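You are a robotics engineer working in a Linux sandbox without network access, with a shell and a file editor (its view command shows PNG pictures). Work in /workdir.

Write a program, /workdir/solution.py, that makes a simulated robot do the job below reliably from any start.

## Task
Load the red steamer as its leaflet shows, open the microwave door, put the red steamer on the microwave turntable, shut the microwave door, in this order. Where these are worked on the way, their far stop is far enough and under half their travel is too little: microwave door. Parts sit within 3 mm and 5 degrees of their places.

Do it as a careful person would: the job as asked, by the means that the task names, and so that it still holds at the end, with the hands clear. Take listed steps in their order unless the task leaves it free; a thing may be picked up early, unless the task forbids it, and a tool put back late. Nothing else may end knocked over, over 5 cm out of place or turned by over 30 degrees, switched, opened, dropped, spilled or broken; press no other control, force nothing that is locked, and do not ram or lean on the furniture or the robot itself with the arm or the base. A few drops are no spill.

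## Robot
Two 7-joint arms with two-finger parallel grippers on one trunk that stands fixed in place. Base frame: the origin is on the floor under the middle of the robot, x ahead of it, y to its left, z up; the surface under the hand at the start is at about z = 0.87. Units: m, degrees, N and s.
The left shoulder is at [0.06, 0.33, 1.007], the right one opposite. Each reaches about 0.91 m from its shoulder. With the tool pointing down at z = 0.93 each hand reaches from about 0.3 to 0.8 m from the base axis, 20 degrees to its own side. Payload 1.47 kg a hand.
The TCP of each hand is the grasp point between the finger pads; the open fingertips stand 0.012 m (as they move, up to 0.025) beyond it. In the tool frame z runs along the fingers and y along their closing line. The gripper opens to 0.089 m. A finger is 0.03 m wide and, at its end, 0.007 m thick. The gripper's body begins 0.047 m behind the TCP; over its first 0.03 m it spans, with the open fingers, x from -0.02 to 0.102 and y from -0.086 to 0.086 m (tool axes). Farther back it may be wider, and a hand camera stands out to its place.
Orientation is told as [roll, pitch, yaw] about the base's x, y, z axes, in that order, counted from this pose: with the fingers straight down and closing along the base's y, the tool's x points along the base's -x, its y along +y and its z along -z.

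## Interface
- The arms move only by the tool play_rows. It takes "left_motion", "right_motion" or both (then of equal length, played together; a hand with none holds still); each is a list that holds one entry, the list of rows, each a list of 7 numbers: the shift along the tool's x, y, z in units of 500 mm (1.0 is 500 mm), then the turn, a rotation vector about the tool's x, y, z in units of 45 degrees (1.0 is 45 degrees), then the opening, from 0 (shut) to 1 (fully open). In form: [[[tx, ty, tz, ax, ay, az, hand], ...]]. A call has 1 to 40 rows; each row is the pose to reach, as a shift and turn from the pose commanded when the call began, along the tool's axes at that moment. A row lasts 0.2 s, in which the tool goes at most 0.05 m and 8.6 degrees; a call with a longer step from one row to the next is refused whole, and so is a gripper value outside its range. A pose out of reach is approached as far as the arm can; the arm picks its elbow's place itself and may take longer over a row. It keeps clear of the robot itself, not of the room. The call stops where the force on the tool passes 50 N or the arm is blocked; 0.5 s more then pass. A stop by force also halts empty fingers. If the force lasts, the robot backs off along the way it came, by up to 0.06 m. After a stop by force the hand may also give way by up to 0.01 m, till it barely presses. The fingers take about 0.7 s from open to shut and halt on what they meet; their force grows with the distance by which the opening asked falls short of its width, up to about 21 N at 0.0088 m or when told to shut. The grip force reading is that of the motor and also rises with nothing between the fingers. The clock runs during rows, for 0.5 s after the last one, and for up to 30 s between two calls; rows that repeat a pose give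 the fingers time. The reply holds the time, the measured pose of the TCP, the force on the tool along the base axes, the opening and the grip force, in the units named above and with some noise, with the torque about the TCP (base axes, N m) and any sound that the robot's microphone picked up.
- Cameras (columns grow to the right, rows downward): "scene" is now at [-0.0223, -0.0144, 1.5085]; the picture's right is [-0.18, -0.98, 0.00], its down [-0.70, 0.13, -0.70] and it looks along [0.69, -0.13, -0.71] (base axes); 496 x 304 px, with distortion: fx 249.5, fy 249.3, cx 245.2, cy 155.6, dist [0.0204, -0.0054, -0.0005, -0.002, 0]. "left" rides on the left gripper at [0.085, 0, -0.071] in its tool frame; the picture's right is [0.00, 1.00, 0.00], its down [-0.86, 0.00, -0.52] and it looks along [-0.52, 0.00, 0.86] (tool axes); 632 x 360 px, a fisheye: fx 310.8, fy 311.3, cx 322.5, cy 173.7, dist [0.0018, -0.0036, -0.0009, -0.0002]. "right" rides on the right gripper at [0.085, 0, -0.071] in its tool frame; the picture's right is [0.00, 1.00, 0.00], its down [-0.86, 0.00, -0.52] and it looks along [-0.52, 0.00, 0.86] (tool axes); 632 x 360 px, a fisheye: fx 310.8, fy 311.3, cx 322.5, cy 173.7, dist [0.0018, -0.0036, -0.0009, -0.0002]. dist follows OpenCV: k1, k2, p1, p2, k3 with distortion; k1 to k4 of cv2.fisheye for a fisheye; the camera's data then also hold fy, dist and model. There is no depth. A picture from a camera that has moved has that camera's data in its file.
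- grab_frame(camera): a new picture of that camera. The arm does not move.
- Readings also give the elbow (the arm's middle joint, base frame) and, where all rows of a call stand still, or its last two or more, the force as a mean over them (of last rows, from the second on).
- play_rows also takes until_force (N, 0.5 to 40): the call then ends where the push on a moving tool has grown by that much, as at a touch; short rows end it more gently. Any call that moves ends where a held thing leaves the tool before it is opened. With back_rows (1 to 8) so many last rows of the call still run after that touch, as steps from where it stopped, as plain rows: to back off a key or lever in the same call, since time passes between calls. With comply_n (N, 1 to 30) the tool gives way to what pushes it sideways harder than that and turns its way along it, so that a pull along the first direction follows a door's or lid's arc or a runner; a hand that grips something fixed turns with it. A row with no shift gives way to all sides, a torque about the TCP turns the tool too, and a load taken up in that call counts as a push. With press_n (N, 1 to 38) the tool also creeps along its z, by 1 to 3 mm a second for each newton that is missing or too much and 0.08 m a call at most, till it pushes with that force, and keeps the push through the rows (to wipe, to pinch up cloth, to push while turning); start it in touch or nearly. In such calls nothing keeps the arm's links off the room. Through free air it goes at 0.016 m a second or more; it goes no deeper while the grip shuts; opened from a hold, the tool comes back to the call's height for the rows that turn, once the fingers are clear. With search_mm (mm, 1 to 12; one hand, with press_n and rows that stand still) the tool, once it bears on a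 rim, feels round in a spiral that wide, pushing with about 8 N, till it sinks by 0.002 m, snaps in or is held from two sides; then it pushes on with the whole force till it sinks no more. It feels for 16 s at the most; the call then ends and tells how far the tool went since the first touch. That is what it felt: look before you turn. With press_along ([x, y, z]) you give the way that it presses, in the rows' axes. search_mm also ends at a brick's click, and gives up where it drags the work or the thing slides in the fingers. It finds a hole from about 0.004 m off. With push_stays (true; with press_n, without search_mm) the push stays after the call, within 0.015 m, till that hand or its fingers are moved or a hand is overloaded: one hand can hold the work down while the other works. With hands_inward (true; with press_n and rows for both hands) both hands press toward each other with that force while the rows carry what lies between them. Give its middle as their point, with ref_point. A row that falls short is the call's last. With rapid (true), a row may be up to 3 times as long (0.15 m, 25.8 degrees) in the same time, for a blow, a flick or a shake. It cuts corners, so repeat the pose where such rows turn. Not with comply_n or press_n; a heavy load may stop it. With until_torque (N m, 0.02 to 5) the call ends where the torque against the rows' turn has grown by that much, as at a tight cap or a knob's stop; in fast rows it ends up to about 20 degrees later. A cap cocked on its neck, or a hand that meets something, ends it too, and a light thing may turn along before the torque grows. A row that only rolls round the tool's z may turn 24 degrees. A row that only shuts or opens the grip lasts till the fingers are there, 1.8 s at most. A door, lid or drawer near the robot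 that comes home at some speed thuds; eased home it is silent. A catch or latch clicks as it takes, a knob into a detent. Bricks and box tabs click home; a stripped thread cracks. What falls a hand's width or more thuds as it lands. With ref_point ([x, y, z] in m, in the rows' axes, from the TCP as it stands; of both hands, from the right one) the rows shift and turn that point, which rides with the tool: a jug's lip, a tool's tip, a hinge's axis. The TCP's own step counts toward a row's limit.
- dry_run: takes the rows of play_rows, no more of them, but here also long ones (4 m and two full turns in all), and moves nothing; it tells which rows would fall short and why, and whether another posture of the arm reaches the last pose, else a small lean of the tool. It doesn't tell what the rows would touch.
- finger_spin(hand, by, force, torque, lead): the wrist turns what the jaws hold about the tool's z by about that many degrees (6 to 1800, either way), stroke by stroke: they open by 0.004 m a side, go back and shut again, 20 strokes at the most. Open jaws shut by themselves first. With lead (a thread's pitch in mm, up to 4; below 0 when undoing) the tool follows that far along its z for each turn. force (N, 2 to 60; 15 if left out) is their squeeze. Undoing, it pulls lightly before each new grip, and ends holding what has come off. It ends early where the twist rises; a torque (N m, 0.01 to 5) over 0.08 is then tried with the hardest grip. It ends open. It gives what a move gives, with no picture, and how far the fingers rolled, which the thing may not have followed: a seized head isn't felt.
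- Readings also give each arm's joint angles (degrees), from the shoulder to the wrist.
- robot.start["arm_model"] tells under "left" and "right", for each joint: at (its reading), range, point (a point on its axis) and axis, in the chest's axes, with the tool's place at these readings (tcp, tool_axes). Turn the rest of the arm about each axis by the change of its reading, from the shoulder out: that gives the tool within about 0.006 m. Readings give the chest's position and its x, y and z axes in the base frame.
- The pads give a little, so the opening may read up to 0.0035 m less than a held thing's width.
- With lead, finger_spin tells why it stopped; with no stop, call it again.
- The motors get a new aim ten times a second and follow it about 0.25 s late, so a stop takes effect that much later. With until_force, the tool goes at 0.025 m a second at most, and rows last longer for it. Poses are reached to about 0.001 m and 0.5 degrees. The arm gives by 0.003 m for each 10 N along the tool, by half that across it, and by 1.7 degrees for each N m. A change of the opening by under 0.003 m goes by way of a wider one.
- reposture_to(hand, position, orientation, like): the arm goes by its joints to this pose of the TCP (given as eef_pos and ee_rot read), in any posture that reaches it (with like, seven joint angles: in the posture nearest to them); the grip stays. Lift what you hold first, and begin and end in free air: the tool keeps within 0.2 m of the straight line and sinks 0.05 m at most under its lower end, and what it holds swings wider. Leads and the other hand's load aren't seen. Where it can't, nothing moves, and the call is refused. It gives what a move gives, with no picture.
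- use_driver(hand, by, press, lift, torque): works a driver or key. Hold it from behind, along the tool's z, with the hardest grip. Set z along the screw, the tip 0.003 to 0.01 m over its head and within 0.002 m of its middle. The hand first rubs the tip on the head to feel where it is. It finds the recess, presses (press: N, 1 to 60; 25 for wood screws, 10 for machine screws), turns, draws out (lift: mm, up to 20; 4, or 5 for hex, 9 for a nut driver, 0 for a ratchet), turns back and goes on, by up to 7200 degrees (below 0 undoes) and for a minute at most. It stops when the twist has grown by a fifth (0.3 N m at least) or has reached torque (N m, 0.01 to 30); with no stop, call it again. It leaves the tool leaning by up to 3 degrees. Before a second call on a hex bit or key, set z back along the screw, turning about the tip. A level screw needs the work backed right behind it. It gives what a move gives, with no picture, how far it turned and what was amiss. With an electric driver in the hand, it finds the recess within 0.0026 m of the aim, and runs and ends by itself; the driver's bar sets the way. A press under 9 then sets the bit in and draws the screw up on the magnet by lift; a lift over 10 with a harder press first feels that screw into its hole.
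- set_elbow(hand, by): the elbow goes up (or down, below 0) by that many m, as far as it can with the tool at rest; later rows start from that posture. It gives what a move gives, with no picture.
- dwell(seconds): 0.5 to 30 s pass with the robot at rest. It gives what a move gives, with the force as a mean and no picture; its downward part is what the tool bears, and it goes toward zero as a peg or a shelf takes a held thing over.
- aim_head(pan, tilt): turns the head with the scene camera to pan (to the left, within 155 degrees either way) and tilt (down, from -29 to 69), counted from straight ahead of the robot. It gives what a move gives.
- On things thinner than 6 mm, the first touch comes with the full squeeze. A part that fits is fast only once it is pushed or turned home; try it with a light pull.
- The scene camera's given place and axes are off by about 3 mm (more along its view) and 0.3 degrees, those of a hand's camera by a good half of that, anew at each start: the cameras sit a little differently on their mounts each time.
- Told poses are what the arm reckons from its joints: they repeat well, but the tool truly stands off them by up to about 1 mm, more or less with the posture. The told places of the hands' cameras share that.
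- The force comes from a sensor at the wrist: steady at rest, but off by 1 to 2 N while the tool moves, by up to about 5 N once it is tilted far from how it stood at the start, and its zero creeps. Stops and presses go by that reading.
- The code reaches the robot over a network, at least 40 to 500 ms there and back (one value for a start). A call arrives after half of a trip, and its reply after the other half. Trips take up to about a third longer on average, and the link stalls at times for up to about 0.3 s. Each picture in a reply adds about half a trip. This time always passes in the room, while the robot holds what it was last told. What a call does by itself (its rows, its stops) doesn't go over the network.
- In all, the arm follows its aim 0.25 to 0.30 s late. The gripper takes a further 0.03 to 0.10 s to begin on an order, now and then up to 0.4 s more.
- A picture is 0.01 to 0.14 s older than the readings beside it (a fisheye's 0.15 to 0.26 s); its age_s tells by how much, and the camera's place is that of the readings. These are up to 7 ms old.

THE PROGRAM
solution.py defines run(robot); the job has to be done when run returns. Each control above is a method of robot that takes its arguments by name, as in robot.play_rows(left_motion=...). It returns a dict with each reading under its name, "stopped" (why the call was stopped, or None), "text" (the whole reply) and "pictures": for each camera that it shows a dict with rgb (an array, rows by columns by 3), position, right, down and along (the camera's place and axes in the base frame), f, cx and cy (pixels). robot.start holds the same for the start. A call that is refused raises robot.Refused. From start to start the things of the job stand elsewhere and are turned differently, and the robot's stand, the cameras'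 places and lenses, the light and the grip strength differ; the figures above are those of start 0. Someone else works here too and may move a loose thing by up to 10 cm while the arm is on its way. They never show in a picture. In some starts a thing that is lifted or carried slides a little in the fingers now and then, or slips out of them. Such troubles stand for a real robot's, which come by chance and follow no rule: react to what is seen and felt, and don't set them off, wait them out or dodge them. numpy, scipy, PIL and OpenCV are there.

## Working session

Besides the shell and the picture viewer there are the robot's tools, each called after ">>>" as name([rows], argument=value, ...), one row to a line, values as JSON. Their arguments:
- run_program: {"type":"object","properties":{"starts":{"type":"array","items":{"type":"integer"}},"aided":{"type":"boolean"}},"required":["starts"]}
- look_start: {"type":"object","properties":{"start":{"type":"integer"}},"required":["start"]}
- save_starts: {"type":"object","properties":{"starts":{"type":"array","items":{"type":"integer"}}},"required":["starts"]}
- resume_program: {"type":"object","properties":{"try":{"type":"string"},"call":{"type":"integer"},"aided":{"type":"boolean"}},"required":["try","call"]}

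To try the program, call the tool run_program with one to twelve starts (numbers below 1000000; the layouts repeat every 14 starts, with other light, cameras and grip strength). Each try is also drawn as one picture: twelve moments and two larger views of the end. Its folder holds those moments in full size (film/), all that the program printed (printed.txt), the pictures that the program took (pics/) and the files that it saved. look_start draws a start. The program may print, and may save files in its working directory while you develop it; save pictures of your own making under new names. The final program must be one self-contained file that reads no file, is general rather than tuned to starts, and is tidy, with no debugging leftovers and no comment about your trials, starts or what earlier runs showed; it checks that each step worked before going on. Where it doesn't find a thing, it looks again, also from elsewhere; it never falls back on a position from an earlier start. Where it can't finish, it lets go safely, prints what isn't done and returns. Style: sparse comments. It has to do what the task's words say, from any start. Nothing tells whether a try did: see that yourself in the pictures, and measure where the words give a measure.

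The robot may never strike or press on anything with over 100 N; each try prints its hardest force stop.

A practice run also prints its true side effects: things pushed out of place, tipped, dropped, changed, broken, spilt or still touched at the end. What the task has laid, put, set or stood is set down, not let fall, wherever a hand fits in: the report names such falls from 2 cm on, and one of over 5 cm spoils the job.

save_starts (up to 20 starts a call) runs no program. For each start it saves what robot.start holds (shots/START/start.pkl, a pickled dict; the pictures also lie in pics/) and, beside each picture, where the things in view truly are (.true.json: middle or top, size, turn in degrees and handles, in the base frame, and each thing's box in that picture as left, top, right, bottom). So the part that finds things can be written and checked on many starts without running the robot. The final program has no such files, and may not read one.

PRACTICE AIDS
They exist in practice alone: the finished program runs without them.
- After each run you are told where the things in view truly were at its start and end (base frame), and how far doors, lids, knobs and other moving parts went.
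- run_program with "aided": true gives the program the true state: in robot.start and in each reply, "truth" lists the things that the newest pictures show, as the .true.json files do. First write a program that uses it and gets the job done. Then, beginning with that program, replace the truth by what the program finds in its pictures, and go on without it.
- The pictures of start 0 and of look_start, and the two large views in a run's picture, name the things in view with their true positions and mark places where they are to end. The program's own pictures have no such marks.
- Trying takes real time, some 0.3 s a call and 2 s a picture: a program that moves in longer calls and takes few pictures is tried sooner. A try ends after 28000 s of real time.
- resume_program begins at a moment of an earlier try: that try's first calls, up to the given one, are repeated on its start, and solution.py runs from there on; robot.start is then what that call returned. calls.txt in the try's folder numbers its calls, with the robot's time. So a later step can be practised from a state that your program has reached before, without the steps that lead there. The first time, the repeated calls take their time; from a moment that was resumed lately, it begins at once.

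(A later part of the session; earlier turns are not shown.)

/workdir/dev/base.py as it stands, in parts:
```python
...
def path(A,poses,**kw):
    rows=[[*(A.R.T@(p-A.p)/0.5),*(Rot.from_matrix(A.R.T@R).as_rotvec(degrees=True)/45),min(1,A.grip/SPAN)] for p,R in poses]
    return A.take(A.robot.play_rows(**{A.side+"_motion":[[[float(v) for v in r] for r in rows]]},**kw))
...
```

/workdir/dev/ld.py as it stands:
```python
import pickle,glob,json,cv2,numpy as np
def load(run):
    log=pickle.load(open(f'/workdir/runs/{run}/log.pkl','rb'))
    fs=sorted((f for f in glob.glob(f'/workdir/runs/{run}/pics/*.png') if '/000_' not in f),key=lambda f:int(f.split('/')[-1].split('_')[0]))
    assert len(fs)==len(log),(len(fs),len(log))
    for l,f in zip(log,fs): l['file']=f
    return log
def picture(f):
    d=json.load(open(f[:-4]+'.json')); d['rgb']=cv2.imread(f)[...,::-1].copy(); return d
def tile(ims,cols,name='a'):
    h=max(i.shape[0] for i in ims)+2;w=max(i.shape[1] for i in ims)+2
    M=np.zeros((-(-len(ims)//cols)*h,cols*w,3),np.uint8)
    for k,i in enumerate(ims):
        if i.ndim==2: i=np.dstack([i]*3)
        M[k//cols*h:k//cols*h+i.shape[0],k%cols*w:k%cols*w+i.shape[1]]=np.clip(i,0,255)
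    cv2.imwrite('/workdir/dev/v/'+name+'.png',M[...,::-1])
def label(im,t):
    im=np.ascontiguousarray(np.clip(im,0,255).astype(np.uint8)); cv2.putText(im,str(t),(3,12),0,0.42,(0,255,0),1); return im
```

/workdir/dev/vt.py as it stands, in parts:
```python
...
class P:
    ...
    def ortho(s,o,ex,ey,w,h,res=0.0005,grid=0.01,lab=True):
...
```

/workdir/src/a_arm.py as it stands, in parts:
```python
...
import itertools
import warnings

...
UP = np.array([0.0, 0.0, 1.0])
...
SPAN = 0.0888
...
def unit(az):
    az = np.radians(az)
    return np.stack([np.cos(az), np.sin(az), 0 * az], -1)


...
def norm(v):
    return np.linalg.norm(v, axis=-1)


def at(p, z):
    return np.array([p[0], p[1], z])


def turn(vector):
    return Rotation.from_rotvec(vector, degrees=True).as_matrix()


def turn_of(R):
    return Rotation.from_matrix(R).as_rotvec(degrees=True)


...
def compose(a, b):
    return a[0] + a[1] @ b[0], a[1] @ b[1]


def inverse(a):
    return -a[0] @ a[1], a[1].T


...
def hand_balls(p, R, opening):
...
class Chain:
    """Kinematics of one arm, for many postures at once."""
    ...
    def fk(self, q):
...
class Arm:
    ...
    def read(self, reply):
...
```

View /workdir/dev/v/a.png

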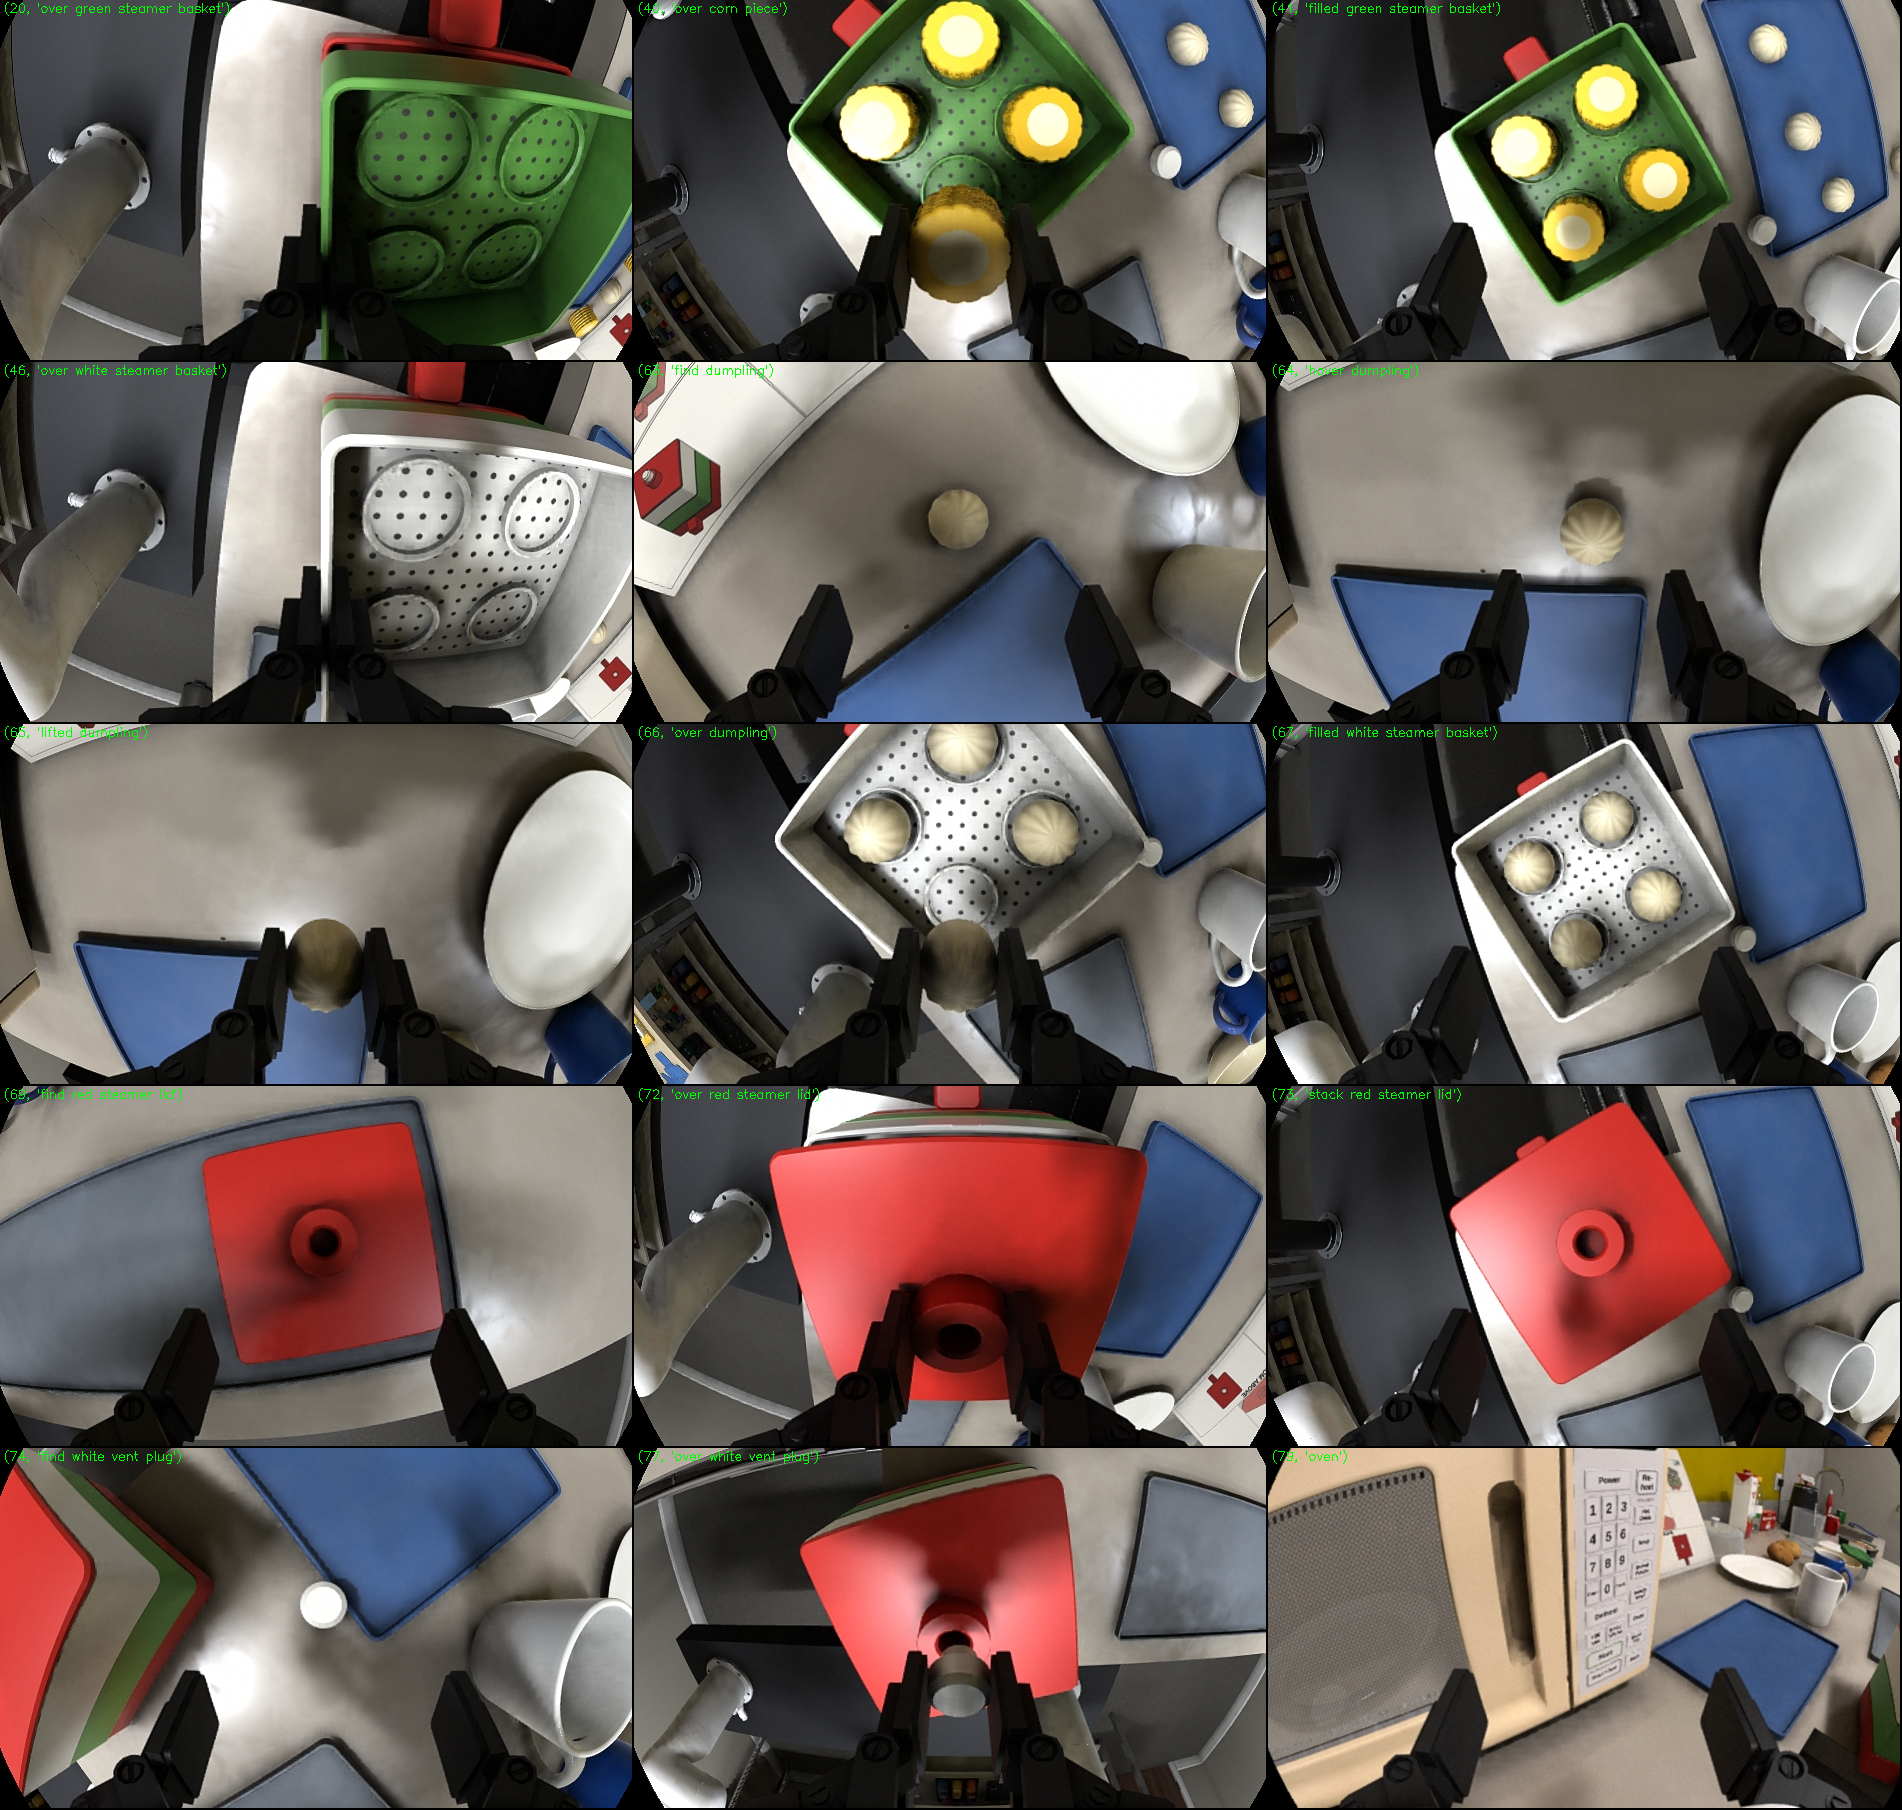

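```bash
cd /workdir && ls -l --time-style=full-iso runs/019_start2 runs/019_start7 | cut -c30-; for r in 2 7; do ls -lt --time-style=full-iso runs/019_start$r/pics | sed -n '2p;$p' | cut -c30-; done; head -30 runs/019_start7/calls.txt | tr '\n' ';'
```

```text
703 1970-01-01 00:00:00.000000000 +0000 calls.txt
096 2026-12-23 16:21:53.894959490 +0000 film
859 1970-01-01 00:00:00.000000000 +0000 film.png
856 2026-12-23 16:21:20.493211573 +0000 log.pkl
096 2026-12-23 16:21:19.069286425 +0000 pics
435 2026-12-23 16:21:20.493211573 +0000 printed.txt
193 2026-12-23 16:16:22.151088772 +0000 solution.py



564 1970-01-01 00:00:00.000000000 +0000 calls.txt
096 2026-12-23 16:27:47.110974388 +0000 film
499 1970-01-01 00:00:00.000000000 +0000 film.png
335 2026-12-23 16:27:19.382973218 +0000 log.pkl
288 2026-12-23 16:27:19.372763313 +0000 pics
265 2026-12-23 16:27:19.382973218 +0000 printed.txt
193 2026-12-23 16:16:23.650269025 +0000 solution.py
73 1970-01-01 00:00:00.000000000 +0000 000_left.json
97 1970-01-01 00:00:00.000000000 +0000 201_right.png
70 1970-01-01 00:00:00.000000000 +0000 000_left.json
14 1970-01-01 00:00:00.000000000 +0000 430_left.png
1 5.0 s reposture_to;2 8.2 s reposture_to;3 11.1 s reposture_to;4 12.3 s play_rows;5 12.4 s grab_frame;6 16.5 s reposture_to;7 17.7 s play_rows;8 17.9 s grab_frame;9 19.9 s reposture_to;10 21.9 s play_rows;11 22.0 s grab_frame;12 23.6 s reposture_to;13 24.9 s play_rows;14 24.9 s grab_frame;15 26.1 s reposture_to;16 27.4 s play_rows;17 27.4 s grab_frame;18 29.0 s reposture_to;19 30.2 s play_rows;20 30.3 s grab_frame;21 33.2 s reposture_to;22 35.2 s play_rows;23 35.2 s grab_frame;24 37.5 s reposture_to;25 38.7 s play_rows;26 38.7 s grab_frame;27 40.3 s reposture_to;28 41.5 s play_rows;29 41.5 s grab_frame;30 43.9 s reposture_to;
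```

```bash
cd /workdir
python3 - <<'E'
import json,sys
sys.path.insert(0,'/workdir/dev')
from ld import *
for n in range(14):
  T=json.load(open(f'/workdir/shots/{n}/pics/000_right.true.json'))['things']+json.load(open(f'/workdir/shots/{n}/pics/000_scene.true.json'))['things']
  o=np.array([t for t in T if t['name']=='microwave door'][0]['pivot'])-[.634,.351,1.04]
  print(n,[((t['centre']-o).round(3).tolist(),t.get('yaw'),t.get('tilt'),t.get('size')) for t in T if 'leaflet' in t['name']][:1],end=' ')
log=load('019_start7')
print(set(t['name'] for l in log for t in l['truth'] if 'key' not in t['name']))
print([t for t in log[2]['truth'] if 'leaflet' in t['name']])
d=picture(log[2]['file']); d.pop('rgb'); print(d)
from vt import P
ims=[]
for i,c,z in ((74,[.5,-.266],.896),(75,[.5,-.266],.885),(63,[.751,-.269],.885),(64,[.751,-.269],.885),(48,[.56,-.103],.886),(22,[.681,-.125],.906),(7,[.571,-.192],.886),(10,[.5,-.266],.885)):
    p=P(log[i]['file']); X=np.r_[c,z]; v=X-p.o; v/=np.linalg.norm(v); ex=np.cross(v,[0.01,0,1]); ex/=np.linalg.norm(ex); ey=np.cross(v,ex)
    ims.append(label(p.ortho(X,ex,ey,.06,.06,res=.00025)[...,::-1],(i,round(np.degrees(np.arccos(-v[2]))))))
tile(ims,8)
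E
```

```text
0 [] 1 [] 2 [] 3 [] 4 [] 5 [] 6 [] 7 [] 8 [] 9 [] 10 [] 11 [] 12 [] 13 [] {'lunch tray', 'long steamer tray', 'red steamer', 'side plate', 'microwave door', 'dumpling', 'steamer leaflet', 'corn piece', 'white steamer basket', 'red steamer lid', 'green steamer basket', 'white vent plug', 'lid', 'mug'}
[]
{'position': [0.7106, -0.3206, 1.1796], 'right': [-0.4999, -0.8661, 0.0002], 'down': [-0.8647, 0.4991, 0.057], 'along': [-0.0495, 0.0283, -0.9984], 'f': 310.8, 'cx': 322.5, 'cy': 173.7, 'fy': 311.3, 'dist': [0.0018, -0.0036, -0.0009, -0.0002], 'model': 'fisheye', 'age_s': 0.235}
```

View /workdir/dev/v/a.png

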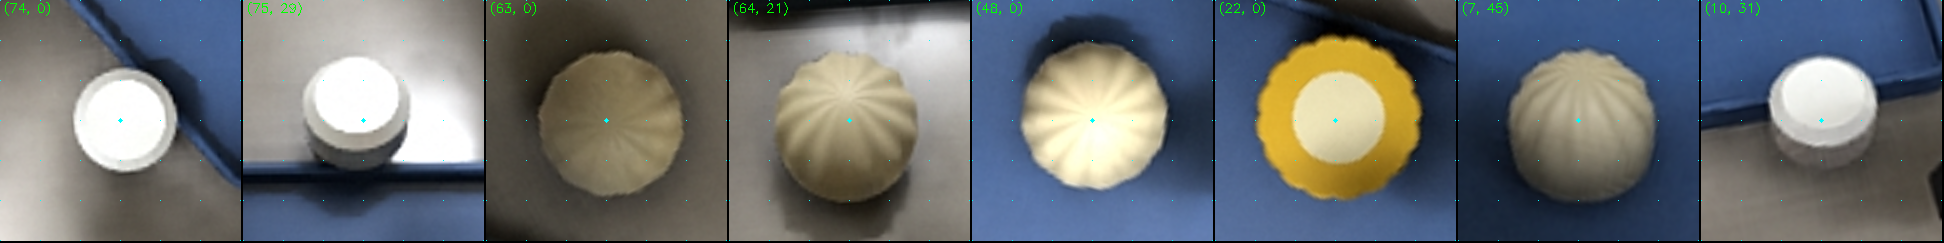

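```bash
cd /workdir && sed -i 's/^import warnings$/import warnings\nfrom collections import namedtuple/; /^from scipy.optimize/d' src/a_arm.py && cat > src/b_vision.py <<'E'


# ---------------------------------------------------------------- the things
# A pose is (middle of the foot, axes). The base's handle lies along its -x.

COUNTER = 0.87
HALF = 0.07
WALL = 0.0683
NEST = 0.006
SEAT = 0.0467
FLOOR = 0.01

Kind = namedtuple("Kind", "name height width squeeze tips solids")
BASE = Kind("red base", 0.03, 0.003, 0, 0.009, ())
GREEN = Kind("green basket", 0.05, 0.003, 0, 0.021, ())
WHITE = Kind("white basket", 0.05, 0.003, 0, 0.021, ())
LID = Kind("lid", 0.01, 0.038, 0, 0.0125, ())
CORN = Kind("corn", 0.032, 0.04, 0.034, 0.008, (((0.02, 0), (0.02, 0.032)),))
DUMPLING = Kind("dumpling", 0.03, 0.035, 0.0305, 0.0055, (
    ((0.0155, 0), (0.0177, 0.005), (0.018, 0.011), (0.0175, 0.016), (0.0145, 0.023), (0.008, 0.029)),))
PLUG = Kind("vent plug", 0.026, 0.0255, 0, 0.0135, (
    ((0.013, 0.012), (0.013, 0.0235), (0.0105, 0.026)), ((0.006, 0), (0.008, 0.004), (0.008, 0.013))))

# Weights of red, green and blue that make a thing stand out.
TINT = {BASE: (1, -0.5, -0.5), LID: (1, -0.5, -0.5), GREEN: (-0.5, 1, -0.5), WHITE: (0.3, 0.3, 0.3),
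        CORN: (1, -0.2, -0.8), DUMPLING: None, PLUG: None}


def colour_mask(kind, rgb):
    r, g, b = np.moveaxis(rgb, -1, 0)
    if kind in (BASE, LID):
        return (r - g > 0.2 * r + 8) & (g - b < 0.3 * (r - g))
    if kind is GREEN:
        return g - np.maximum(r, b) > 0.1 * g + 4
    if kind is CORN:
        return (g - b > 0.42 * g + 10) & (g > 0.66 * r) & (g < 1.05 * r)
    return np.ptp(rgb, axis=-1) < (0.55 if kind is DUMPLING else 0.3) * (rgb.max(-1) - 30)


def rim_outline(kind):
    """Points on the outer top edge of a square part, with their outward normals."""
    out = np.repeat(unit(np.arange(4) * 90.0), 25, 0)
    return out * HALF + np.cross(UP, out) * np.tile(np.linspace(-0.06, 0.06, 25), 4)[:, None] + kind.height * UP, out


def silhouette(kind, eye):
    """Points on the outline of a round thing as seen from `eye`, with their outward normals."""
    ray = kind.height / 2 * UP - eye
    frame = Rotation.align_vectors([ray], [UP])[0].as_matrix()
    hulls = []
    for solid in kind.solids:
        cloud = np.concatenate([r * unit(np.arange(0, 360, 7.5)) + z * UP for r, z in solid])
        seen = (cloud - eye) @ frame
        flat = np.float32(1000 * seen[:, :2] / seen[:, 2:])
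        ring = cv2.convexHull(flat, returnPoints=False)[:, 0]
        hulls.append(np.c_[flat, cloud][np.r_[ring, ring[0]]])
    points, normals = [], []
    for hull in hulls:
        run = np.r_[0, np.cumsum(norm(np.diff(hull[:, :2], axis=0)))]
        steps = np.linspace(0, run[-1], int(run[-1] * norm(ray) / 2), endpoint=False)
        even = np.stack([np.interp(steps, run, column) for column in hull.T], 1)
        along = np.roll(even[:, :2], -1, 0) - np.roll(even[:, :2], 1, 0)
        bare = [all(h is hull or cv2.pointPolygonTest(np.float32(h[:, :2]), tuple(e[:2]), False) < 0 for h in hulls) for e in even]
        points.append(even[bare, 2:])
        normals.append((np.c_[along[:, 1], -along[:, 0]] / norm(along)[:, None] @ frame[:, :2].T)[bare])
    return np.concatenate(points), np.concatenate(normals)


def straight_edges(points, normals, along, tint):
    def model(eye):
        across = np.cross(along, points - eye)
        across *= (np.sign(np.sum(across * normals, 1)) / norm(across))[:, None]
        return points, across, tint
    return model


def edge_model(kind):
    if kind.solids:
        return lambda eye: (*silhouette(kind, eye), TINT[kind])
    points, out = rim_outline(kind)
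    return straight_edges(points, out, np.cross(UP, out), TINT[kind])


# ---------------------------------------------------------------- vision

class View:
    """A picture with its lens. `offset` corrects the camera's mount; `hidden` holds groups of balls to blank out."""

    def __init__(self, picture, offset, hidden):
        self.lens, self.offset = picture, offset
        axes = np.array([picture["right"], picture["down"], picture["along"]]).T
        self.mount = np.array(picture["position"]), turn(turn_of(axes))
        self.rgb = np.float32(picture["rgb"])
        mask = np.zeros(self.rgb.shape[:2], np.uint8)
        rows, columns = np.indices(mask.shape)
        if picture.get("model") == "fisheye":
            mask[np.hypot(columns - picture["cx"], rows - picture["cy"]) > 1.02 * picture["f"]] = 1
        star = np.array([d / norm(d) for d in itertools.product((-1.0, 0.0, 1.0), repeat=3) if any(d)])
        for balls in hidden:
            cloud = (balls[:, None, :3] + balls[:, None, 3:] * star).reshape(-1, 3)
            ray = cloud - self.mount[0]
            cloud = cloud[ray @ axes[:, 2] > 0.3 * norm(ray)]
            if len(cloud) > 2:
                cv2.fillConvexPoly(mask, cv2.convexHull(np.int32(self.project(cloud))), 1)
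        self.rgb[mask > 0] = np.nan

    def pose(self, offset=None):
        offset = self.offset if offset is None else offset
        return compose(self.mount, (offset[:3], turn(offset[3:])))

    def project(self, points, offset=None):
        (p, R), lens = self.pose(offset), self.lens
        x, y, z = np.moveaxis((points - p) @ R, -1, 0)
        k = lens.get("dist", [0] * 4)
        if lens.get("model") == "fisheye":
            r = np.hypot(x, y) + 1e-12
            angle = np.arctan2(r, z)
            gain = angle * np.polyval([*k[::-1], 1], np.minimum(angle, 1.3) ** 2) / r
        else:
            z = np.maximum(z, 1e-3)
            gain = np.polyval([k[1], k[0], 1], np.minimum((x * x + y * y) / (z * z), 2)) / z
        return np.stack([lens["f"] * gain * x + lens["cx"], lens.get("fy", lens["f"]) * gain * y + lens["cy"]], -1)

    def sample(self, points):
        pixels = np.float32(self.project(points)).reshape(len(points), -1, 2)
        return cv2.remap(self.rgb, pixels, None, cv2.INTER_LINEAR, borderValue=(np.nan,) * 3).reshape(points.shape)

    def edges(self, points, normals, reach, tint):
        """Where the edge next to each point is seen, and how strong it is."""
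        steps = np.linspace(-1.5, 1.5, 61) * reach
        rays = points - self.mount[0]
        along = np.cross(normals, rays) / self.lens["f"]
        line = points[:, None] + steps[:, None] * normals[:, None]
        rgb = np.mean([self.sample(line + k * along[:, None]) for k in (-1.5, 0, 1.5)], 0)
        pixel = np.median(norm(rays)) / self.lens["f"] / (steps[1] - steps[0])
        slope = ndimage.gaussian_filter1d(rgb, max(0.8 * pixel, 1), axis=1, order=1, mode="nearest", truncate=2.5) * max(pixel, 1)
        if tint is None:
            strength = np.hypot(slope.mean(-1), 3 * (slope[..., 0] - slope[..., 2]))
        else:
            strength = -np.sum(slope * np.reshape(tint, (-1, 1, 3)), -1)
        seen = np.isfinite(strength[:, 22:39]).all(1)
        strength = np.nan_to_num(strength)
        peaks = strength * (strength >= ndimage.maximum_filter1d(strength, 3))
        k = 8 + np.argmax((peaks * np.exp(-(steps / reach) ** 2))[:, 8:-8], 1)
        a, b, c = (strength[np.arange(len(k)), k + j] for j in (-1, 0, 1))
        shift = steps[k] + np.clip((c - a) / (2 * (2 * b - a - c) + 1e-6), -0.5, 0.5) * (steps[1] - steps[0])
        return points + shift[:, None] * normals, np.where(seen, b, np.nan)


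def fit(model, pose, views, shift, swing, reaches=(0.006, 0.003, 0.002), calibrate=False, tolerance=0.001):
    """Draws a model onto the edges in the views. Gives the pose and the share of edge points that agree."""
    spread = np.r_[np.broadcast_to(shift, 3), np.broadcast_to(swing, 3), np.repeat([0.002, 0.2], 3) * calibrate]
    offset, x = views[0].offset, np.zeros(12)

    def posed(x):
        return pose[0] + (x * spread)[:3], turn((x * spread)[3:6]) @ pose[1]

    def misfit(x):
        p, R = posed(x)
        return np.concatenate([np.sum((view.project(p + local @ R.T, view.offset + (x * spread)[6:]) - pixel) * gauge, 1)
                               for view, local, pixel, gauge, _ in found])

    for reach in reaches:
        (p, R), found = posed(x), []
        for view in views:
            local, normals, tint = model((view.mount[0] - p) @ R)
            nudge = compose(view.pose(), inverse(view.pose(view.offset + (x * spread)[6:])))
            points, normals = nudge[0] + (p + local @ R.T) @ nudge[1].T, normals @ R.T
            points, strength = view.edges(points, normals, reach, tint)
            seen = np.isfinite(strength)
            pixel = view.project(points[seen])
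            gauge = (view.project((points + 1e-4 * normals)[seen]) - pixel) / 1e-4
            found.append((view, local[seen], pixel, gauge / norm(gauge)[:, None] ** 2, strength[seen]))
        strength = np.concatenate([f[4] for f in found])
        if len(strength) < 15:
            return pose, 0.0
        for _ in range(5):
            error = misfit(x)
            weight = np.clip(strength / 6, 0, 1) / (1 + (error / (0.2 * reach)) ** 2) / (0.25 * reach) ** 2
            J = np.stack([(misfit(x + 1e-3 * e) - error) * 1e3 if s else 0 * error for e, s in zip(np.eye(12), spread)], 1)
            x -= np.linalg.solve(J.T @ (J * weight[:, None]) + np.eye(12), J.T @ (weight * error) + x)
    share = np.mean((np.abs(misfit(x)) < tolerance) & (strength > 1.5))
    if calibrate and share > 0.6:
        offset += (x * spread)[6:]
    return posed(x), share


class Plan:
    """What the views show on one level plane, as seen from above: colours and the directions of edges."""

    def __init__(self, views, centre, half, z, cell=0.001):
        x, y = (np.arange(c - h, c + h, cell) for c, h in zip(centre, np.broadcast_to(half, 2)))
        self.grid, self.cell = np.stack(np.broadcast_arrays(x[:, None], y, z), -1), cell
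        self.rgb, self.field, total = 0, 0, 0
        for view in views:
            rgb = view.sample(self.grid)
            smooth = cv2.GaussianBlur(np.log(rgb + 25), (5, 5), 0.8)
            gx, gy = np.gradient(3 * smooth - 2 * smooth.mean(-1, keepdims=True), axis=(0, 1))
            power = np.nan_to_num((gx * gx + gy * gy).mean(-1))
            field = np.stack([(gx * gx - gy * gy).mean(-1), 2 * (gx * gy).mean(-1)], -1)
            field /= np.sqrt(power * cv2.dilate(power, np.ones((5, 5))))[..., None] + 4e-4
            rays = view.mount[0] - self.grid
            weight = np.float32((rays[..., 2] / norm(rays)) ** 8 * (power > 0))[..., None]
            self.rgb += np.nan_to_num(rgb) * weight
            self.field += np.nan_to_num(field) * weight
            total += weight
        self.rgb /= total + 1e-6
        self.field /= total + 0.02

    def correlate(self, image, points, weights):
        size = int(np.abs(points[:, :2]).max() / self.cell) + 2
        kernel = np.zeros((2 * size + 1,) * 2, np.float32)
        np.add.at(kernel, tuple(np.int32(np.round(points[:, :2] / self.cell)).T + size), weights / len(points))
        return cv2.filter2D(np.float32(image), -1, cv2.GaussianBlur(kernel, (3, 3), 0.6), borderType=cv2.BORDER_CONSTANT)

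    def match(self, points, normals):
        angle = 2 * np.arctan2(normals[:, 1], normals[:, 0])
        return self.correlate(self.field[..., 0], points, np.cos(angle)) + self.correlate(self.field[..., 1], points, np.sin(angle))

    def search(self, outlines, mask, least, apart, inset=0.003):
        """The best places for any of the outlines where the mask holds inside them: (score, place, which)."""
        scores = np.array([self.match(p, n) * np.minimum(1, 1.3 * self.correlate(mask, p - inset * n, 1.0)) for p, n in outlines])
        best, hits = scores.max(0), []
        while best.max() > least and len(hits) < 12:
            i, j = np.unravel_index(best.argmax(), best.shape)
            hits.append((best[i, j], self.grid[i, j], scores[:, i, j].argmax()))
            best[norm(self.grid - self.grid[i, j]) < apart] = 0
        return hits


def spot_squares(kind, views, centre, half, z):
    points, normals = rim_outline(kind)
    turns = turn(np.arange(0, 90, 2.5)[:, None] * UP)
    plan = Plan(views, centre, half, z + kind.height, 0.002)
    hits = plan.search([(points @ R.T, normals @ R.T) for R in turns], colour_mask(kind, plan.rgb), 0.15, 0.1, 0.012)
    return [(score, (at(p, z), turns[k])) for score, p, k in hits]


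def spot_rounds(kind, views, centre, half, z):
    turns = [np.eye(3)]
    if kind is not DUMPLING:
        turns += [turn(90 * unit(az)) for az in np.arange(0, 180 if kind is CORN else 360, 20.0)]
    middle, hits = kind.height / 2 * UP, []
    for group, rise in ((turns[:1], 0.014 if kind is DUMPLING else kind.height - 0.003), (turns[1:], kind.width / 2)):
        if group:
            outlines = [silhouette(kind, R[2]) for R in group]
            outlines = [((p - middle) @ R.T, n @ R.T) for (p, n), R in zip(outlines, group)]
            plan = Plan(views, centre, half, z + rise)
            for score, p, k in plan.search(outlines, colour_mask(kind, plan.rgb), 0.22, 0.022):
                hits.append((score, (at(p, z) if len(group) == 1 else p - group[k] @ middle, group[k])))
    return sorted(hits, key=lambda hit: -hit[0])
E
cat > dev/vis.py <<'E'
import sys,time; sys.path.insert(0,'/workdir/dev')
from ld import *
exec(open('/workdir/src/a_arm.py').read()); exec(open('/workdir/src/b_vision.py').read())
np.set_printoptions(suppress=True,linewidth=170,precision=4)
A_=np.array
NAMES={BASE:'red steamer',GREEN:'green steamer basket',WHITE:'white steamer basket',LID:'red steamer lid',CORN:'corn piece',DUMPLING:'dumpling',PLUG:'white vent plug'}
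def fingers(p,R,w):
    b=hand_balls(p,R,w)+[0,0,0,.002]
    return [b[k+i:k+j] for k in (0,17) for i,j in ((0,11),(10,12),(11,13))]
def view(l,off=None):
    return View(picture(l['file']),np.zeros(6) if off is None else off,fingers(l['p'],l['R'],l['width']) if l['cam']!='scene' else [])
def true(l,kind):
    out=[]
    for t in l['truth']:
        if t['name']==NAMES[kind]:
            ya=t['yaw']+90; c=A_(t['centre'])+(0.022*unit(ya) if kind is BASE else 0)
            out.append((at(c,t['foot_top_z'][0]),turn(ya*UP),t['tilt']))
    return out
def draw(v,model,pose,size=70,sc=2):
    X,n,_=model((v.mount[0]-pose[0])@pose[1]); uv=v.project(pose[0]+X@pose[1].T); c=uv.mean(0)
    M=np.array([[sc,0,size*sc-c[0]*sc],[0,sc,size*sc-c[1]*sc]]); im=cv2.warpAffine(np.nan_to_num(v.rgb,nan=60),M,(int(2*size*sc),)*2,flags=cv2.INTER_CUBIC)
    for u in (uv-c+size)*sc: cv2.circle(im,(int(round(u[0])),int(round(u[1]))),0,(0,255,255),-1)
    return im
E
cat > dev/t3.py <<'E'
exec(open('/workdir/dev/vis.py').read())
for run in ('019_start7','019_start2'):
    log=load(run); off=np.zeros(6); o=log[0]['o']
    L=[l for l in log if l['tag']=='calib']; V=[view(l,off) for l in L]; t=true(L[0],BASE)[0]
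    pose,q=fit(edge_model(BASE),(t[0]+.002,t[1]),V,.005,(.3,.3,3),(.006,.003,.002,.002),calibrate=True,tolerance=.0004)
    print(run,'calib',off,pose[0]-t[0],q)
    for v in V: p,q=fit(edge_model(BASE),pose,[v],.005,3); print('  ',(p[0]-pose[0])*1000,turn_of(p[1]@pose[1].T),q)
    L=[l for l in log if l['tag']=='survey']; V=[view(l,off) for l in L]
    for kind in NAMES:
        T=[t for l in L for t in true(l,kind)]; t0=time.time()
        H=spot_rounds(kind,V,A_([.55,-.35,0])+o,(.33,.3),.872) if kind.solids else spot_squares(kind,V,A_([.5,-.6,0])+o,(.35,.5),.872)
        print(kind.name,round(time.time()-t0,1),[(round(float(s),2),int(1000*min(norm((p[0]+p[1][:,2]*kind.height/2-t[0])[:2]) for t in T)),'' if p[1][2,2]>.9 else 'L') for s,p in H[:9]])
E
python3 dev/t3.py
```

```text
019_start7 calib [-0.0018 -0.0001  0.0001 -0.1086  0.2213 -0.0119] [-0.0001 -0.0002 -0.0009] 0.9468822170900693
   [-0.0274  0.0397  0.0031] [ 0.1199  0.2792 -0.0168] 0.9583333333333334
   [ 0.0625 -0.0476 -0.0452] [-0.2139  0.1725 -0.0099] 0.9651162790697675
   [-0.0198 -0.1089  0.0571] [-0.5273  0.0888  0.109 ] 0.9696969696969697
   [-0.1425 -0.0404 -0.0731] [-0.1839 -0.229   0.0031] 0.9690721649484536
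   [0.0901 0.1093 0.0141] [ 0.0689 -0.2846 -0.0113] 0.9425287356321839
red base 1.1 [(0.72, 1, ''), (0.16, 514, '')]
green basket 1.0 [(0.67, 2, '')]
white basket 1.0 [(0.7, 1, ''), (0.35, 649, ''), (0.28, 503, ''), (0.27, 277, ''), (0.24, 640, ''), (0.2, 160, ''), (0.2, 198, ''), (0.2, 490, ''), (0.2, 575, '')]
lid 1.0 [(0.69, 524, ''), (0.22, 0, '')]
corn 1.4 [(0.83, 1, ''), (0.7, 0, ''), (0.69, 1, ''), (0.69, 0, ''), (0.37, 0, 'L'), (0.36, 4, 'L'), (0.35, 6, 'L'), (0.34, 3, 'L')]
dumpling 0.6 [(0.68, 1, ''), (0.68, 0, ''), (0.63, 0, ''), (0.59, 0, ''), (0.29, 119, ''), (0.27, 307, ''), (0.27, 114, ''), (0.25, 283, ''), (0.23, 276, '')]
vent plug 1.9 [(0.55, 1, ''), (0.37, 172, ''), (0.36, 99, ''), (0.35, 97, ''), (0.28, 208, 'L'), (0.28, 215, 'L'), (0.27, 211, ''), (0.26, 223, ''), (0.26, 171, 'L')]
019_start2 calib [ 0.001  -0.      0.0008  0.1372  0.1206  0.3236] [-0.0004  0.0007 -0.0005] 0.9722863741339491
   [-0.0795 -0.1187 -0.0497] [-0.0823  0.155   0.0006] 1.0
   [-0.033   0.1358 -0.0947] [ 0.067  -0.0265 -0.0101] 0.9651162790697675
   [0.088  0.0441 0.0633] [ 0.0866 -0.1186  0.0202] 1.0
   [-0.0218  0.1082  0.1366] [0.1349 0.0784 0.0134] 0.979381443298969
   [ 0.0867 -0.1474 -0.0042] [0.1274 0.1647 0.0212] 1.0
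red base 1.0 [(0.69, 3, ''), (0.34, 525, '')]
green basket 0.9 [(0.66, 2, '')]
white basket 1.0 [(0.5, 11, ''), (0.23, 135, ''), (0.19, 376, ''), (0.19, 425, ''), (0.19, 400, ''), (0.15, 153, '')]
lid 0.9 [(0.62, 537, ''), (0.44, 1, '')]
corn 1.3 [(0.69, 1, ''), (0.69, 2, ''), (0.52, 3, ''), (0.52, 2, ''), (0.36, 3, 'L'), (0.32, 3, 'L'), (0.3, 2, 'L'), (0.29, 5, 'L')]
dumpling 0.5 [(0.57, 2, ''), (0.46, 2, ''), (0.43, 1, ''), (0.39, 1, ''), (0.37, 68, ''), (0.28, 112, ''), (0.26, 145, ''), (0.25, 112, ''), (0.23, 135, '')]
vent plug 1.5 [(0.77, 1, ''), (0.3, 4, 'L'), (0.23, 287, ''), (0.23, 402, 'L')]
```

```bash
cd /workdir && cat > dev/t4.py <<'E'
exec(open('/workdir/dev/vis.py').read())
from vt import P
log=load('019_start7'); o=log[0]['o']; ims=[]
for i in range(79,84):
    ims.append(P(log[i]['file']).ortho(A_([.6147 if i in (79,81,83) else .6227,-.05,1.03])+o,[0,-1,0],[0,0,-1],.22,.32,res=.0006)[...,::-1])
tile(ims,5)
ims=[P(f).ortho(A_([.62,.1,1.05]),[0,-1,0],[0,0,-1],.7,.4,res=.00125,grid=.02)[...,::-1] for f in ('shots/1/pics/000_scene','shots/1/pics/000_left','shots/11/pics/000_scene')]
tile(ims,3,'b')
E
python3 dev/t4.py
```

```text
(no output)
```

View /workdir/dev/v/a.png

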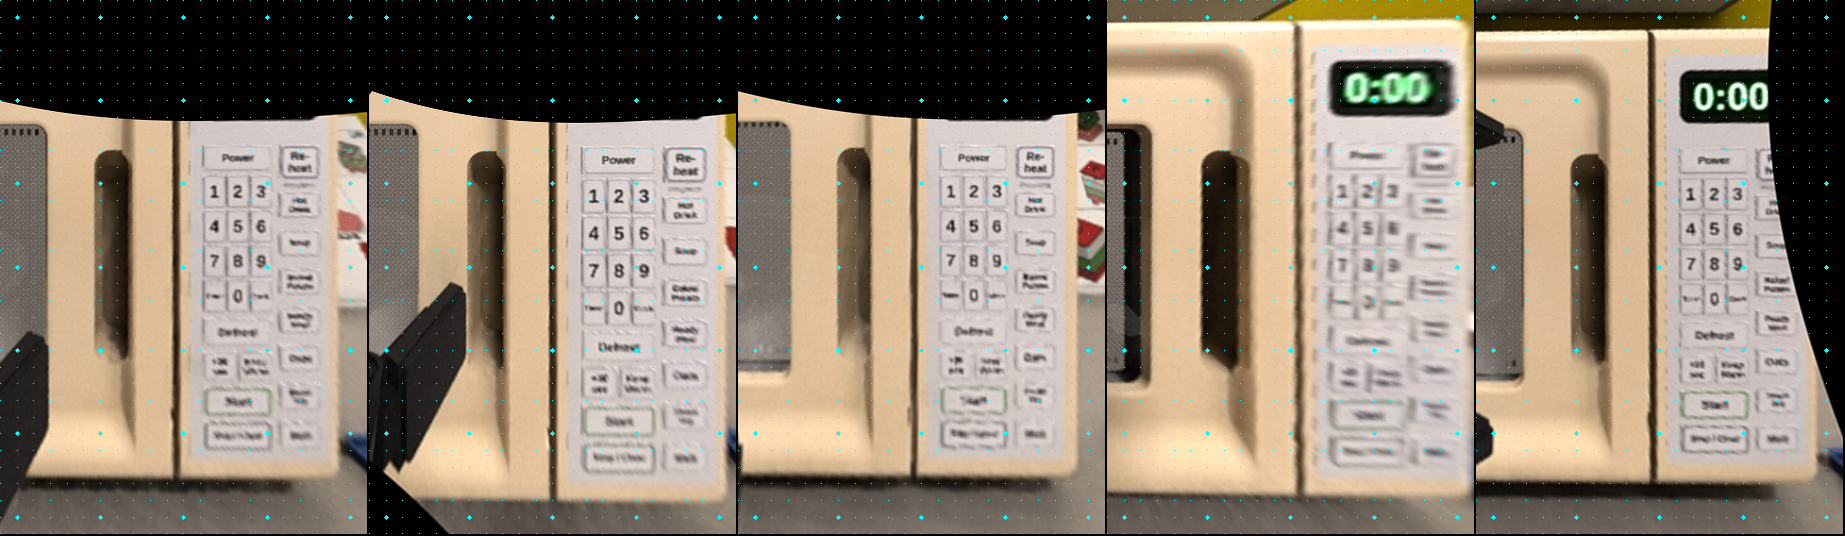

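View /workdir/dev/v/b.png

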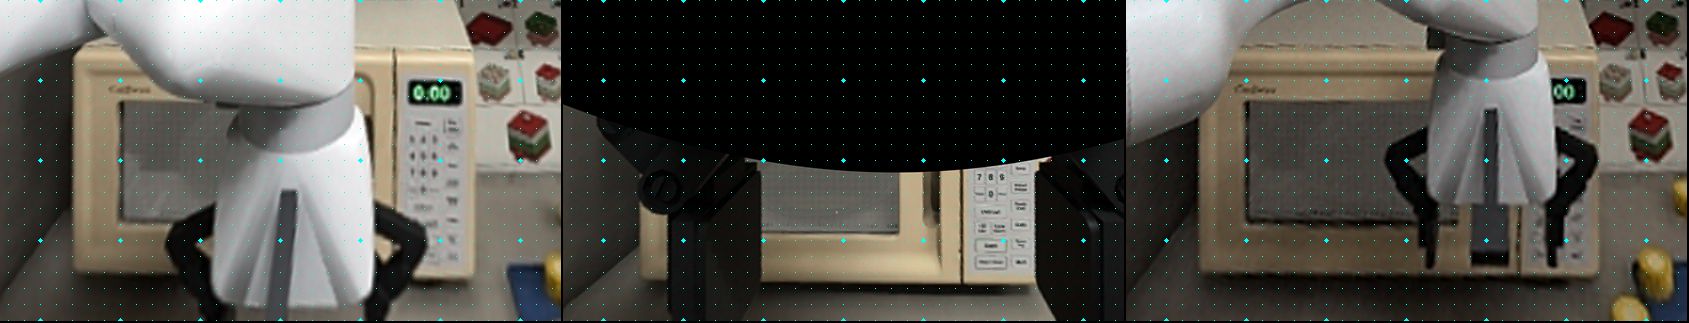

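```bash
cd /workdir && python3 - <<'E'
s=open('/workdir/src/b_vision.py').read()
s=s.replace('''    """What the views show on one level plane, as seen from above: colours and the directions of edges."""

    def __init__(self, views, centre, half, z, cell=0.001):''','''    """What the views show on one plane: colours and the directions of edges."""

    def __init__(self, views, centre, half, z, cell=0.001, axes=np.eye(3)):''')
s=s.replace("np.stack(np.broadcast_arrays(x[:, None], y, z), -1), cell","np.stack(np.broadcast_arrays(x[:, None], y, z), -1) @ axes.T, cell")
s=s.replace("(rays[..., 2] / norm(rays)) ** 8","(rays @ axes[:, 2] / norm(rays)) ** 8")
s=s.replace('''

# ---------------------------------------------------------------- vision
''','''

# The microwave's frame: on the floor under its face, at the door's free edge, x into the cavity.
HINGE = np.array([0.0193, 0.397, 0.0])
POCKET = np.array([0.008, 0.0335, 1.03])
TURNTABLE = np.array([0.1773, 0.203, 0.948])
DOOR_TOP = 1.178


def panel(x, y0, y1, z0, z1, tint, sides="rlbt"):
    """Rows of point, outward normal, direction and tint along the chosen sides of an upright rectangle."""
    ys, zs = np.arange(y0 + 0.008, y1 - 0.007, 0.004), np.arange(z0 + 0.008, z1 - 0.007, 0.004)
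    rows = {"r": [(x, y0, z, 0, -1, 0, 0, 0, 1) for z in zs], "l": [(x, y1, z, 0, 1, 0, 0, 0, 1) for z in zs],
            "b": [(x, y, z0, 0, 0, -1, 0, 1, 0) for y in ys], "t": [(x, y, z1, 0, 0, 1, 0, 1, 0) for y in ys]}
    return [(*row, *tint) for side in sides for row in rows[side]]


KEYPAD = np.array(panel(0, -0.09, -0.008, 0.9155, 1.16, (-1, 0, 1)) + panel(0, -0.084, -0.016, 1.118, 1.15, (-0.3, 0, -0.3)))
DOOR = np.array(panel(0.008, 0.025, 0.0465, 0.985, 1.099, (-0.3, -0.3, -0.3), "l")
                + panel(0.01, 0.075, 0.348, 0.963, 1.115, (-0.7, 0, 0.2)) + panel(0, 0, 0.4, 0.904, 1.17, (0.7, 0, -0.2), "b"))


# ---------------------------------------------------------------- vision
''')
s+='''

def spot_microwave(views):
    face, best = np.concatenate([KEYPAD, DOOR]), (0, None)
    for yaw, x in itertools.product((0, -5, 5, -10, 10), np.arange(0.48, 0.8, 0.008)):
        R = turn(yaw * UP)
        plan = Plan(views, (0.1, 1.03), (0.6, 0.16), x, 0.004, R[:, [1, 2, 0]])
        score = plan.match(face[:, 1:3] - (0, 1.03), face[:, 4:6])[:, 40]
        if score.max() > best[0]:
            best = score.max(), (at(plan.grid[score.argmax(), 40], 0), R)
    return best


def face_model(rows):
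    return straight_edges(*np.split(rows, 4, 1))
'''
open('/workdir/src/b_vision.py','w').write(s)
E
cat > dev/t4.py <<'E'
exec(open('/workdir/dev/vis.py').read())
import os
for n in sorted(map(int,os.listdir('shots'))):
    S=pickle.load(open(f'shots/{n}/start.pkl','rb'))
    o=A_([t for t in json.load(open(f'shots/{n}/pics/000_left.true.json'))['things'] if t['name']=='microwave door'][0]['pivot'])-HINGE
    hid={}; allb=[]
    for k in ('left','right'):
        C=Chain(S,k); q=A_(S[k+'_joint angles']); p,R=C.fk(q)[:2]; hid[k]=fingers(p[0],R[0],SPAN); l,h=C.balls(q,SPAN); allb+=[l[0][i:i+2] for i in range(13)]+[h[0]]
    V=[View(S['pictures'][k],np.zeros(6),hid.get(k,allb)) for k in ('scene','left','right')]; t=time.time()
    s,p=spot_microwave(V); p2,q=fit(face_model(np.r_[KEYPAD,DOOR]),p,V,(.02,.02,0),(0,0,3),(.02,.012,.008),tolerance=.004)
    print(n,round(s,2),((p[0]-o)*1000)[:2].round(),turn_of(p[1])[2].round(),((p2[0]-o)*1000)[:2].round(),turn_of(p2[1])[2].round(1),round(q,2),round(time.time()-t,1))
E
python3 dev/t4.py
```

```text
0 0.39 [-8.  5.] -5.0 [-1.  2.] -1.0 0.77 5.3
1 0.4 [1. 2.] 0.0 [-3.  4.] -0.7 0.8 5.2
2 0.37 [1. 2.] 0.0 [-1.  0.] -0.6 0.69 5.4
3 0.48 [1. 6.] 0.0 [-2.  5.] -0.9 0.87 5.7
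4 0.42 [1. 2.] 0.0 [-3.  1.] -0.3 0.7 5.6
5 0.41 [ 1. -2.] 0.0 [-2.  1.] -0.6 0.84 5.7
6 0.48 [1. 2.] 0.0 [-3.  3.] -0.7 0.88 5.5
7 0.36 [-13.   4.] -5.0 [-6.  3.] -1.9 0.81 5.7
8 0.39 [-8. -3.] -5.0 [-2.  0.] -1.1 0.86 5.8
9 0.37 [1. 2.] 0.0 [-2.  3.] 0.6 0.85 5.7
10 0.45 [7. 4.] 0.0 [2. 4.] -0.0 0.8 5.6
11 0.32 [ 9. -2.] 0.0 [-2. -0.] -0.9 0.67 5.5
12 0.37 [9. 2.] 0.0 [-2.  2.] -0.5 0.64 5.1
13 0.42 [9. 2.] 0.0 [-1.  3.] -0.8 0.86 5.3
14 0.48 [ 1. -2.] 0.0 [-1.  0.] -0.7 0.81 5.5
21 0.37 [-13.  -0.] -5.0 [-6.  1.] -2.5 0.83 5.5
23 0.36 [-9.  5.] -5.0 [-5.  2.] -0.7 0.63 5.2
26 0.33 [17.  2.] 0.0 [-4.  2.] -1.0 0.67 5.1
40 0.39 [ 9. -2.] 0.0 [ 2. -2.] -1.0 0.6 4.9
54 0.4 [1. 2.] 0.0 [-4.  2.] -1.4 0.74 4.9
```

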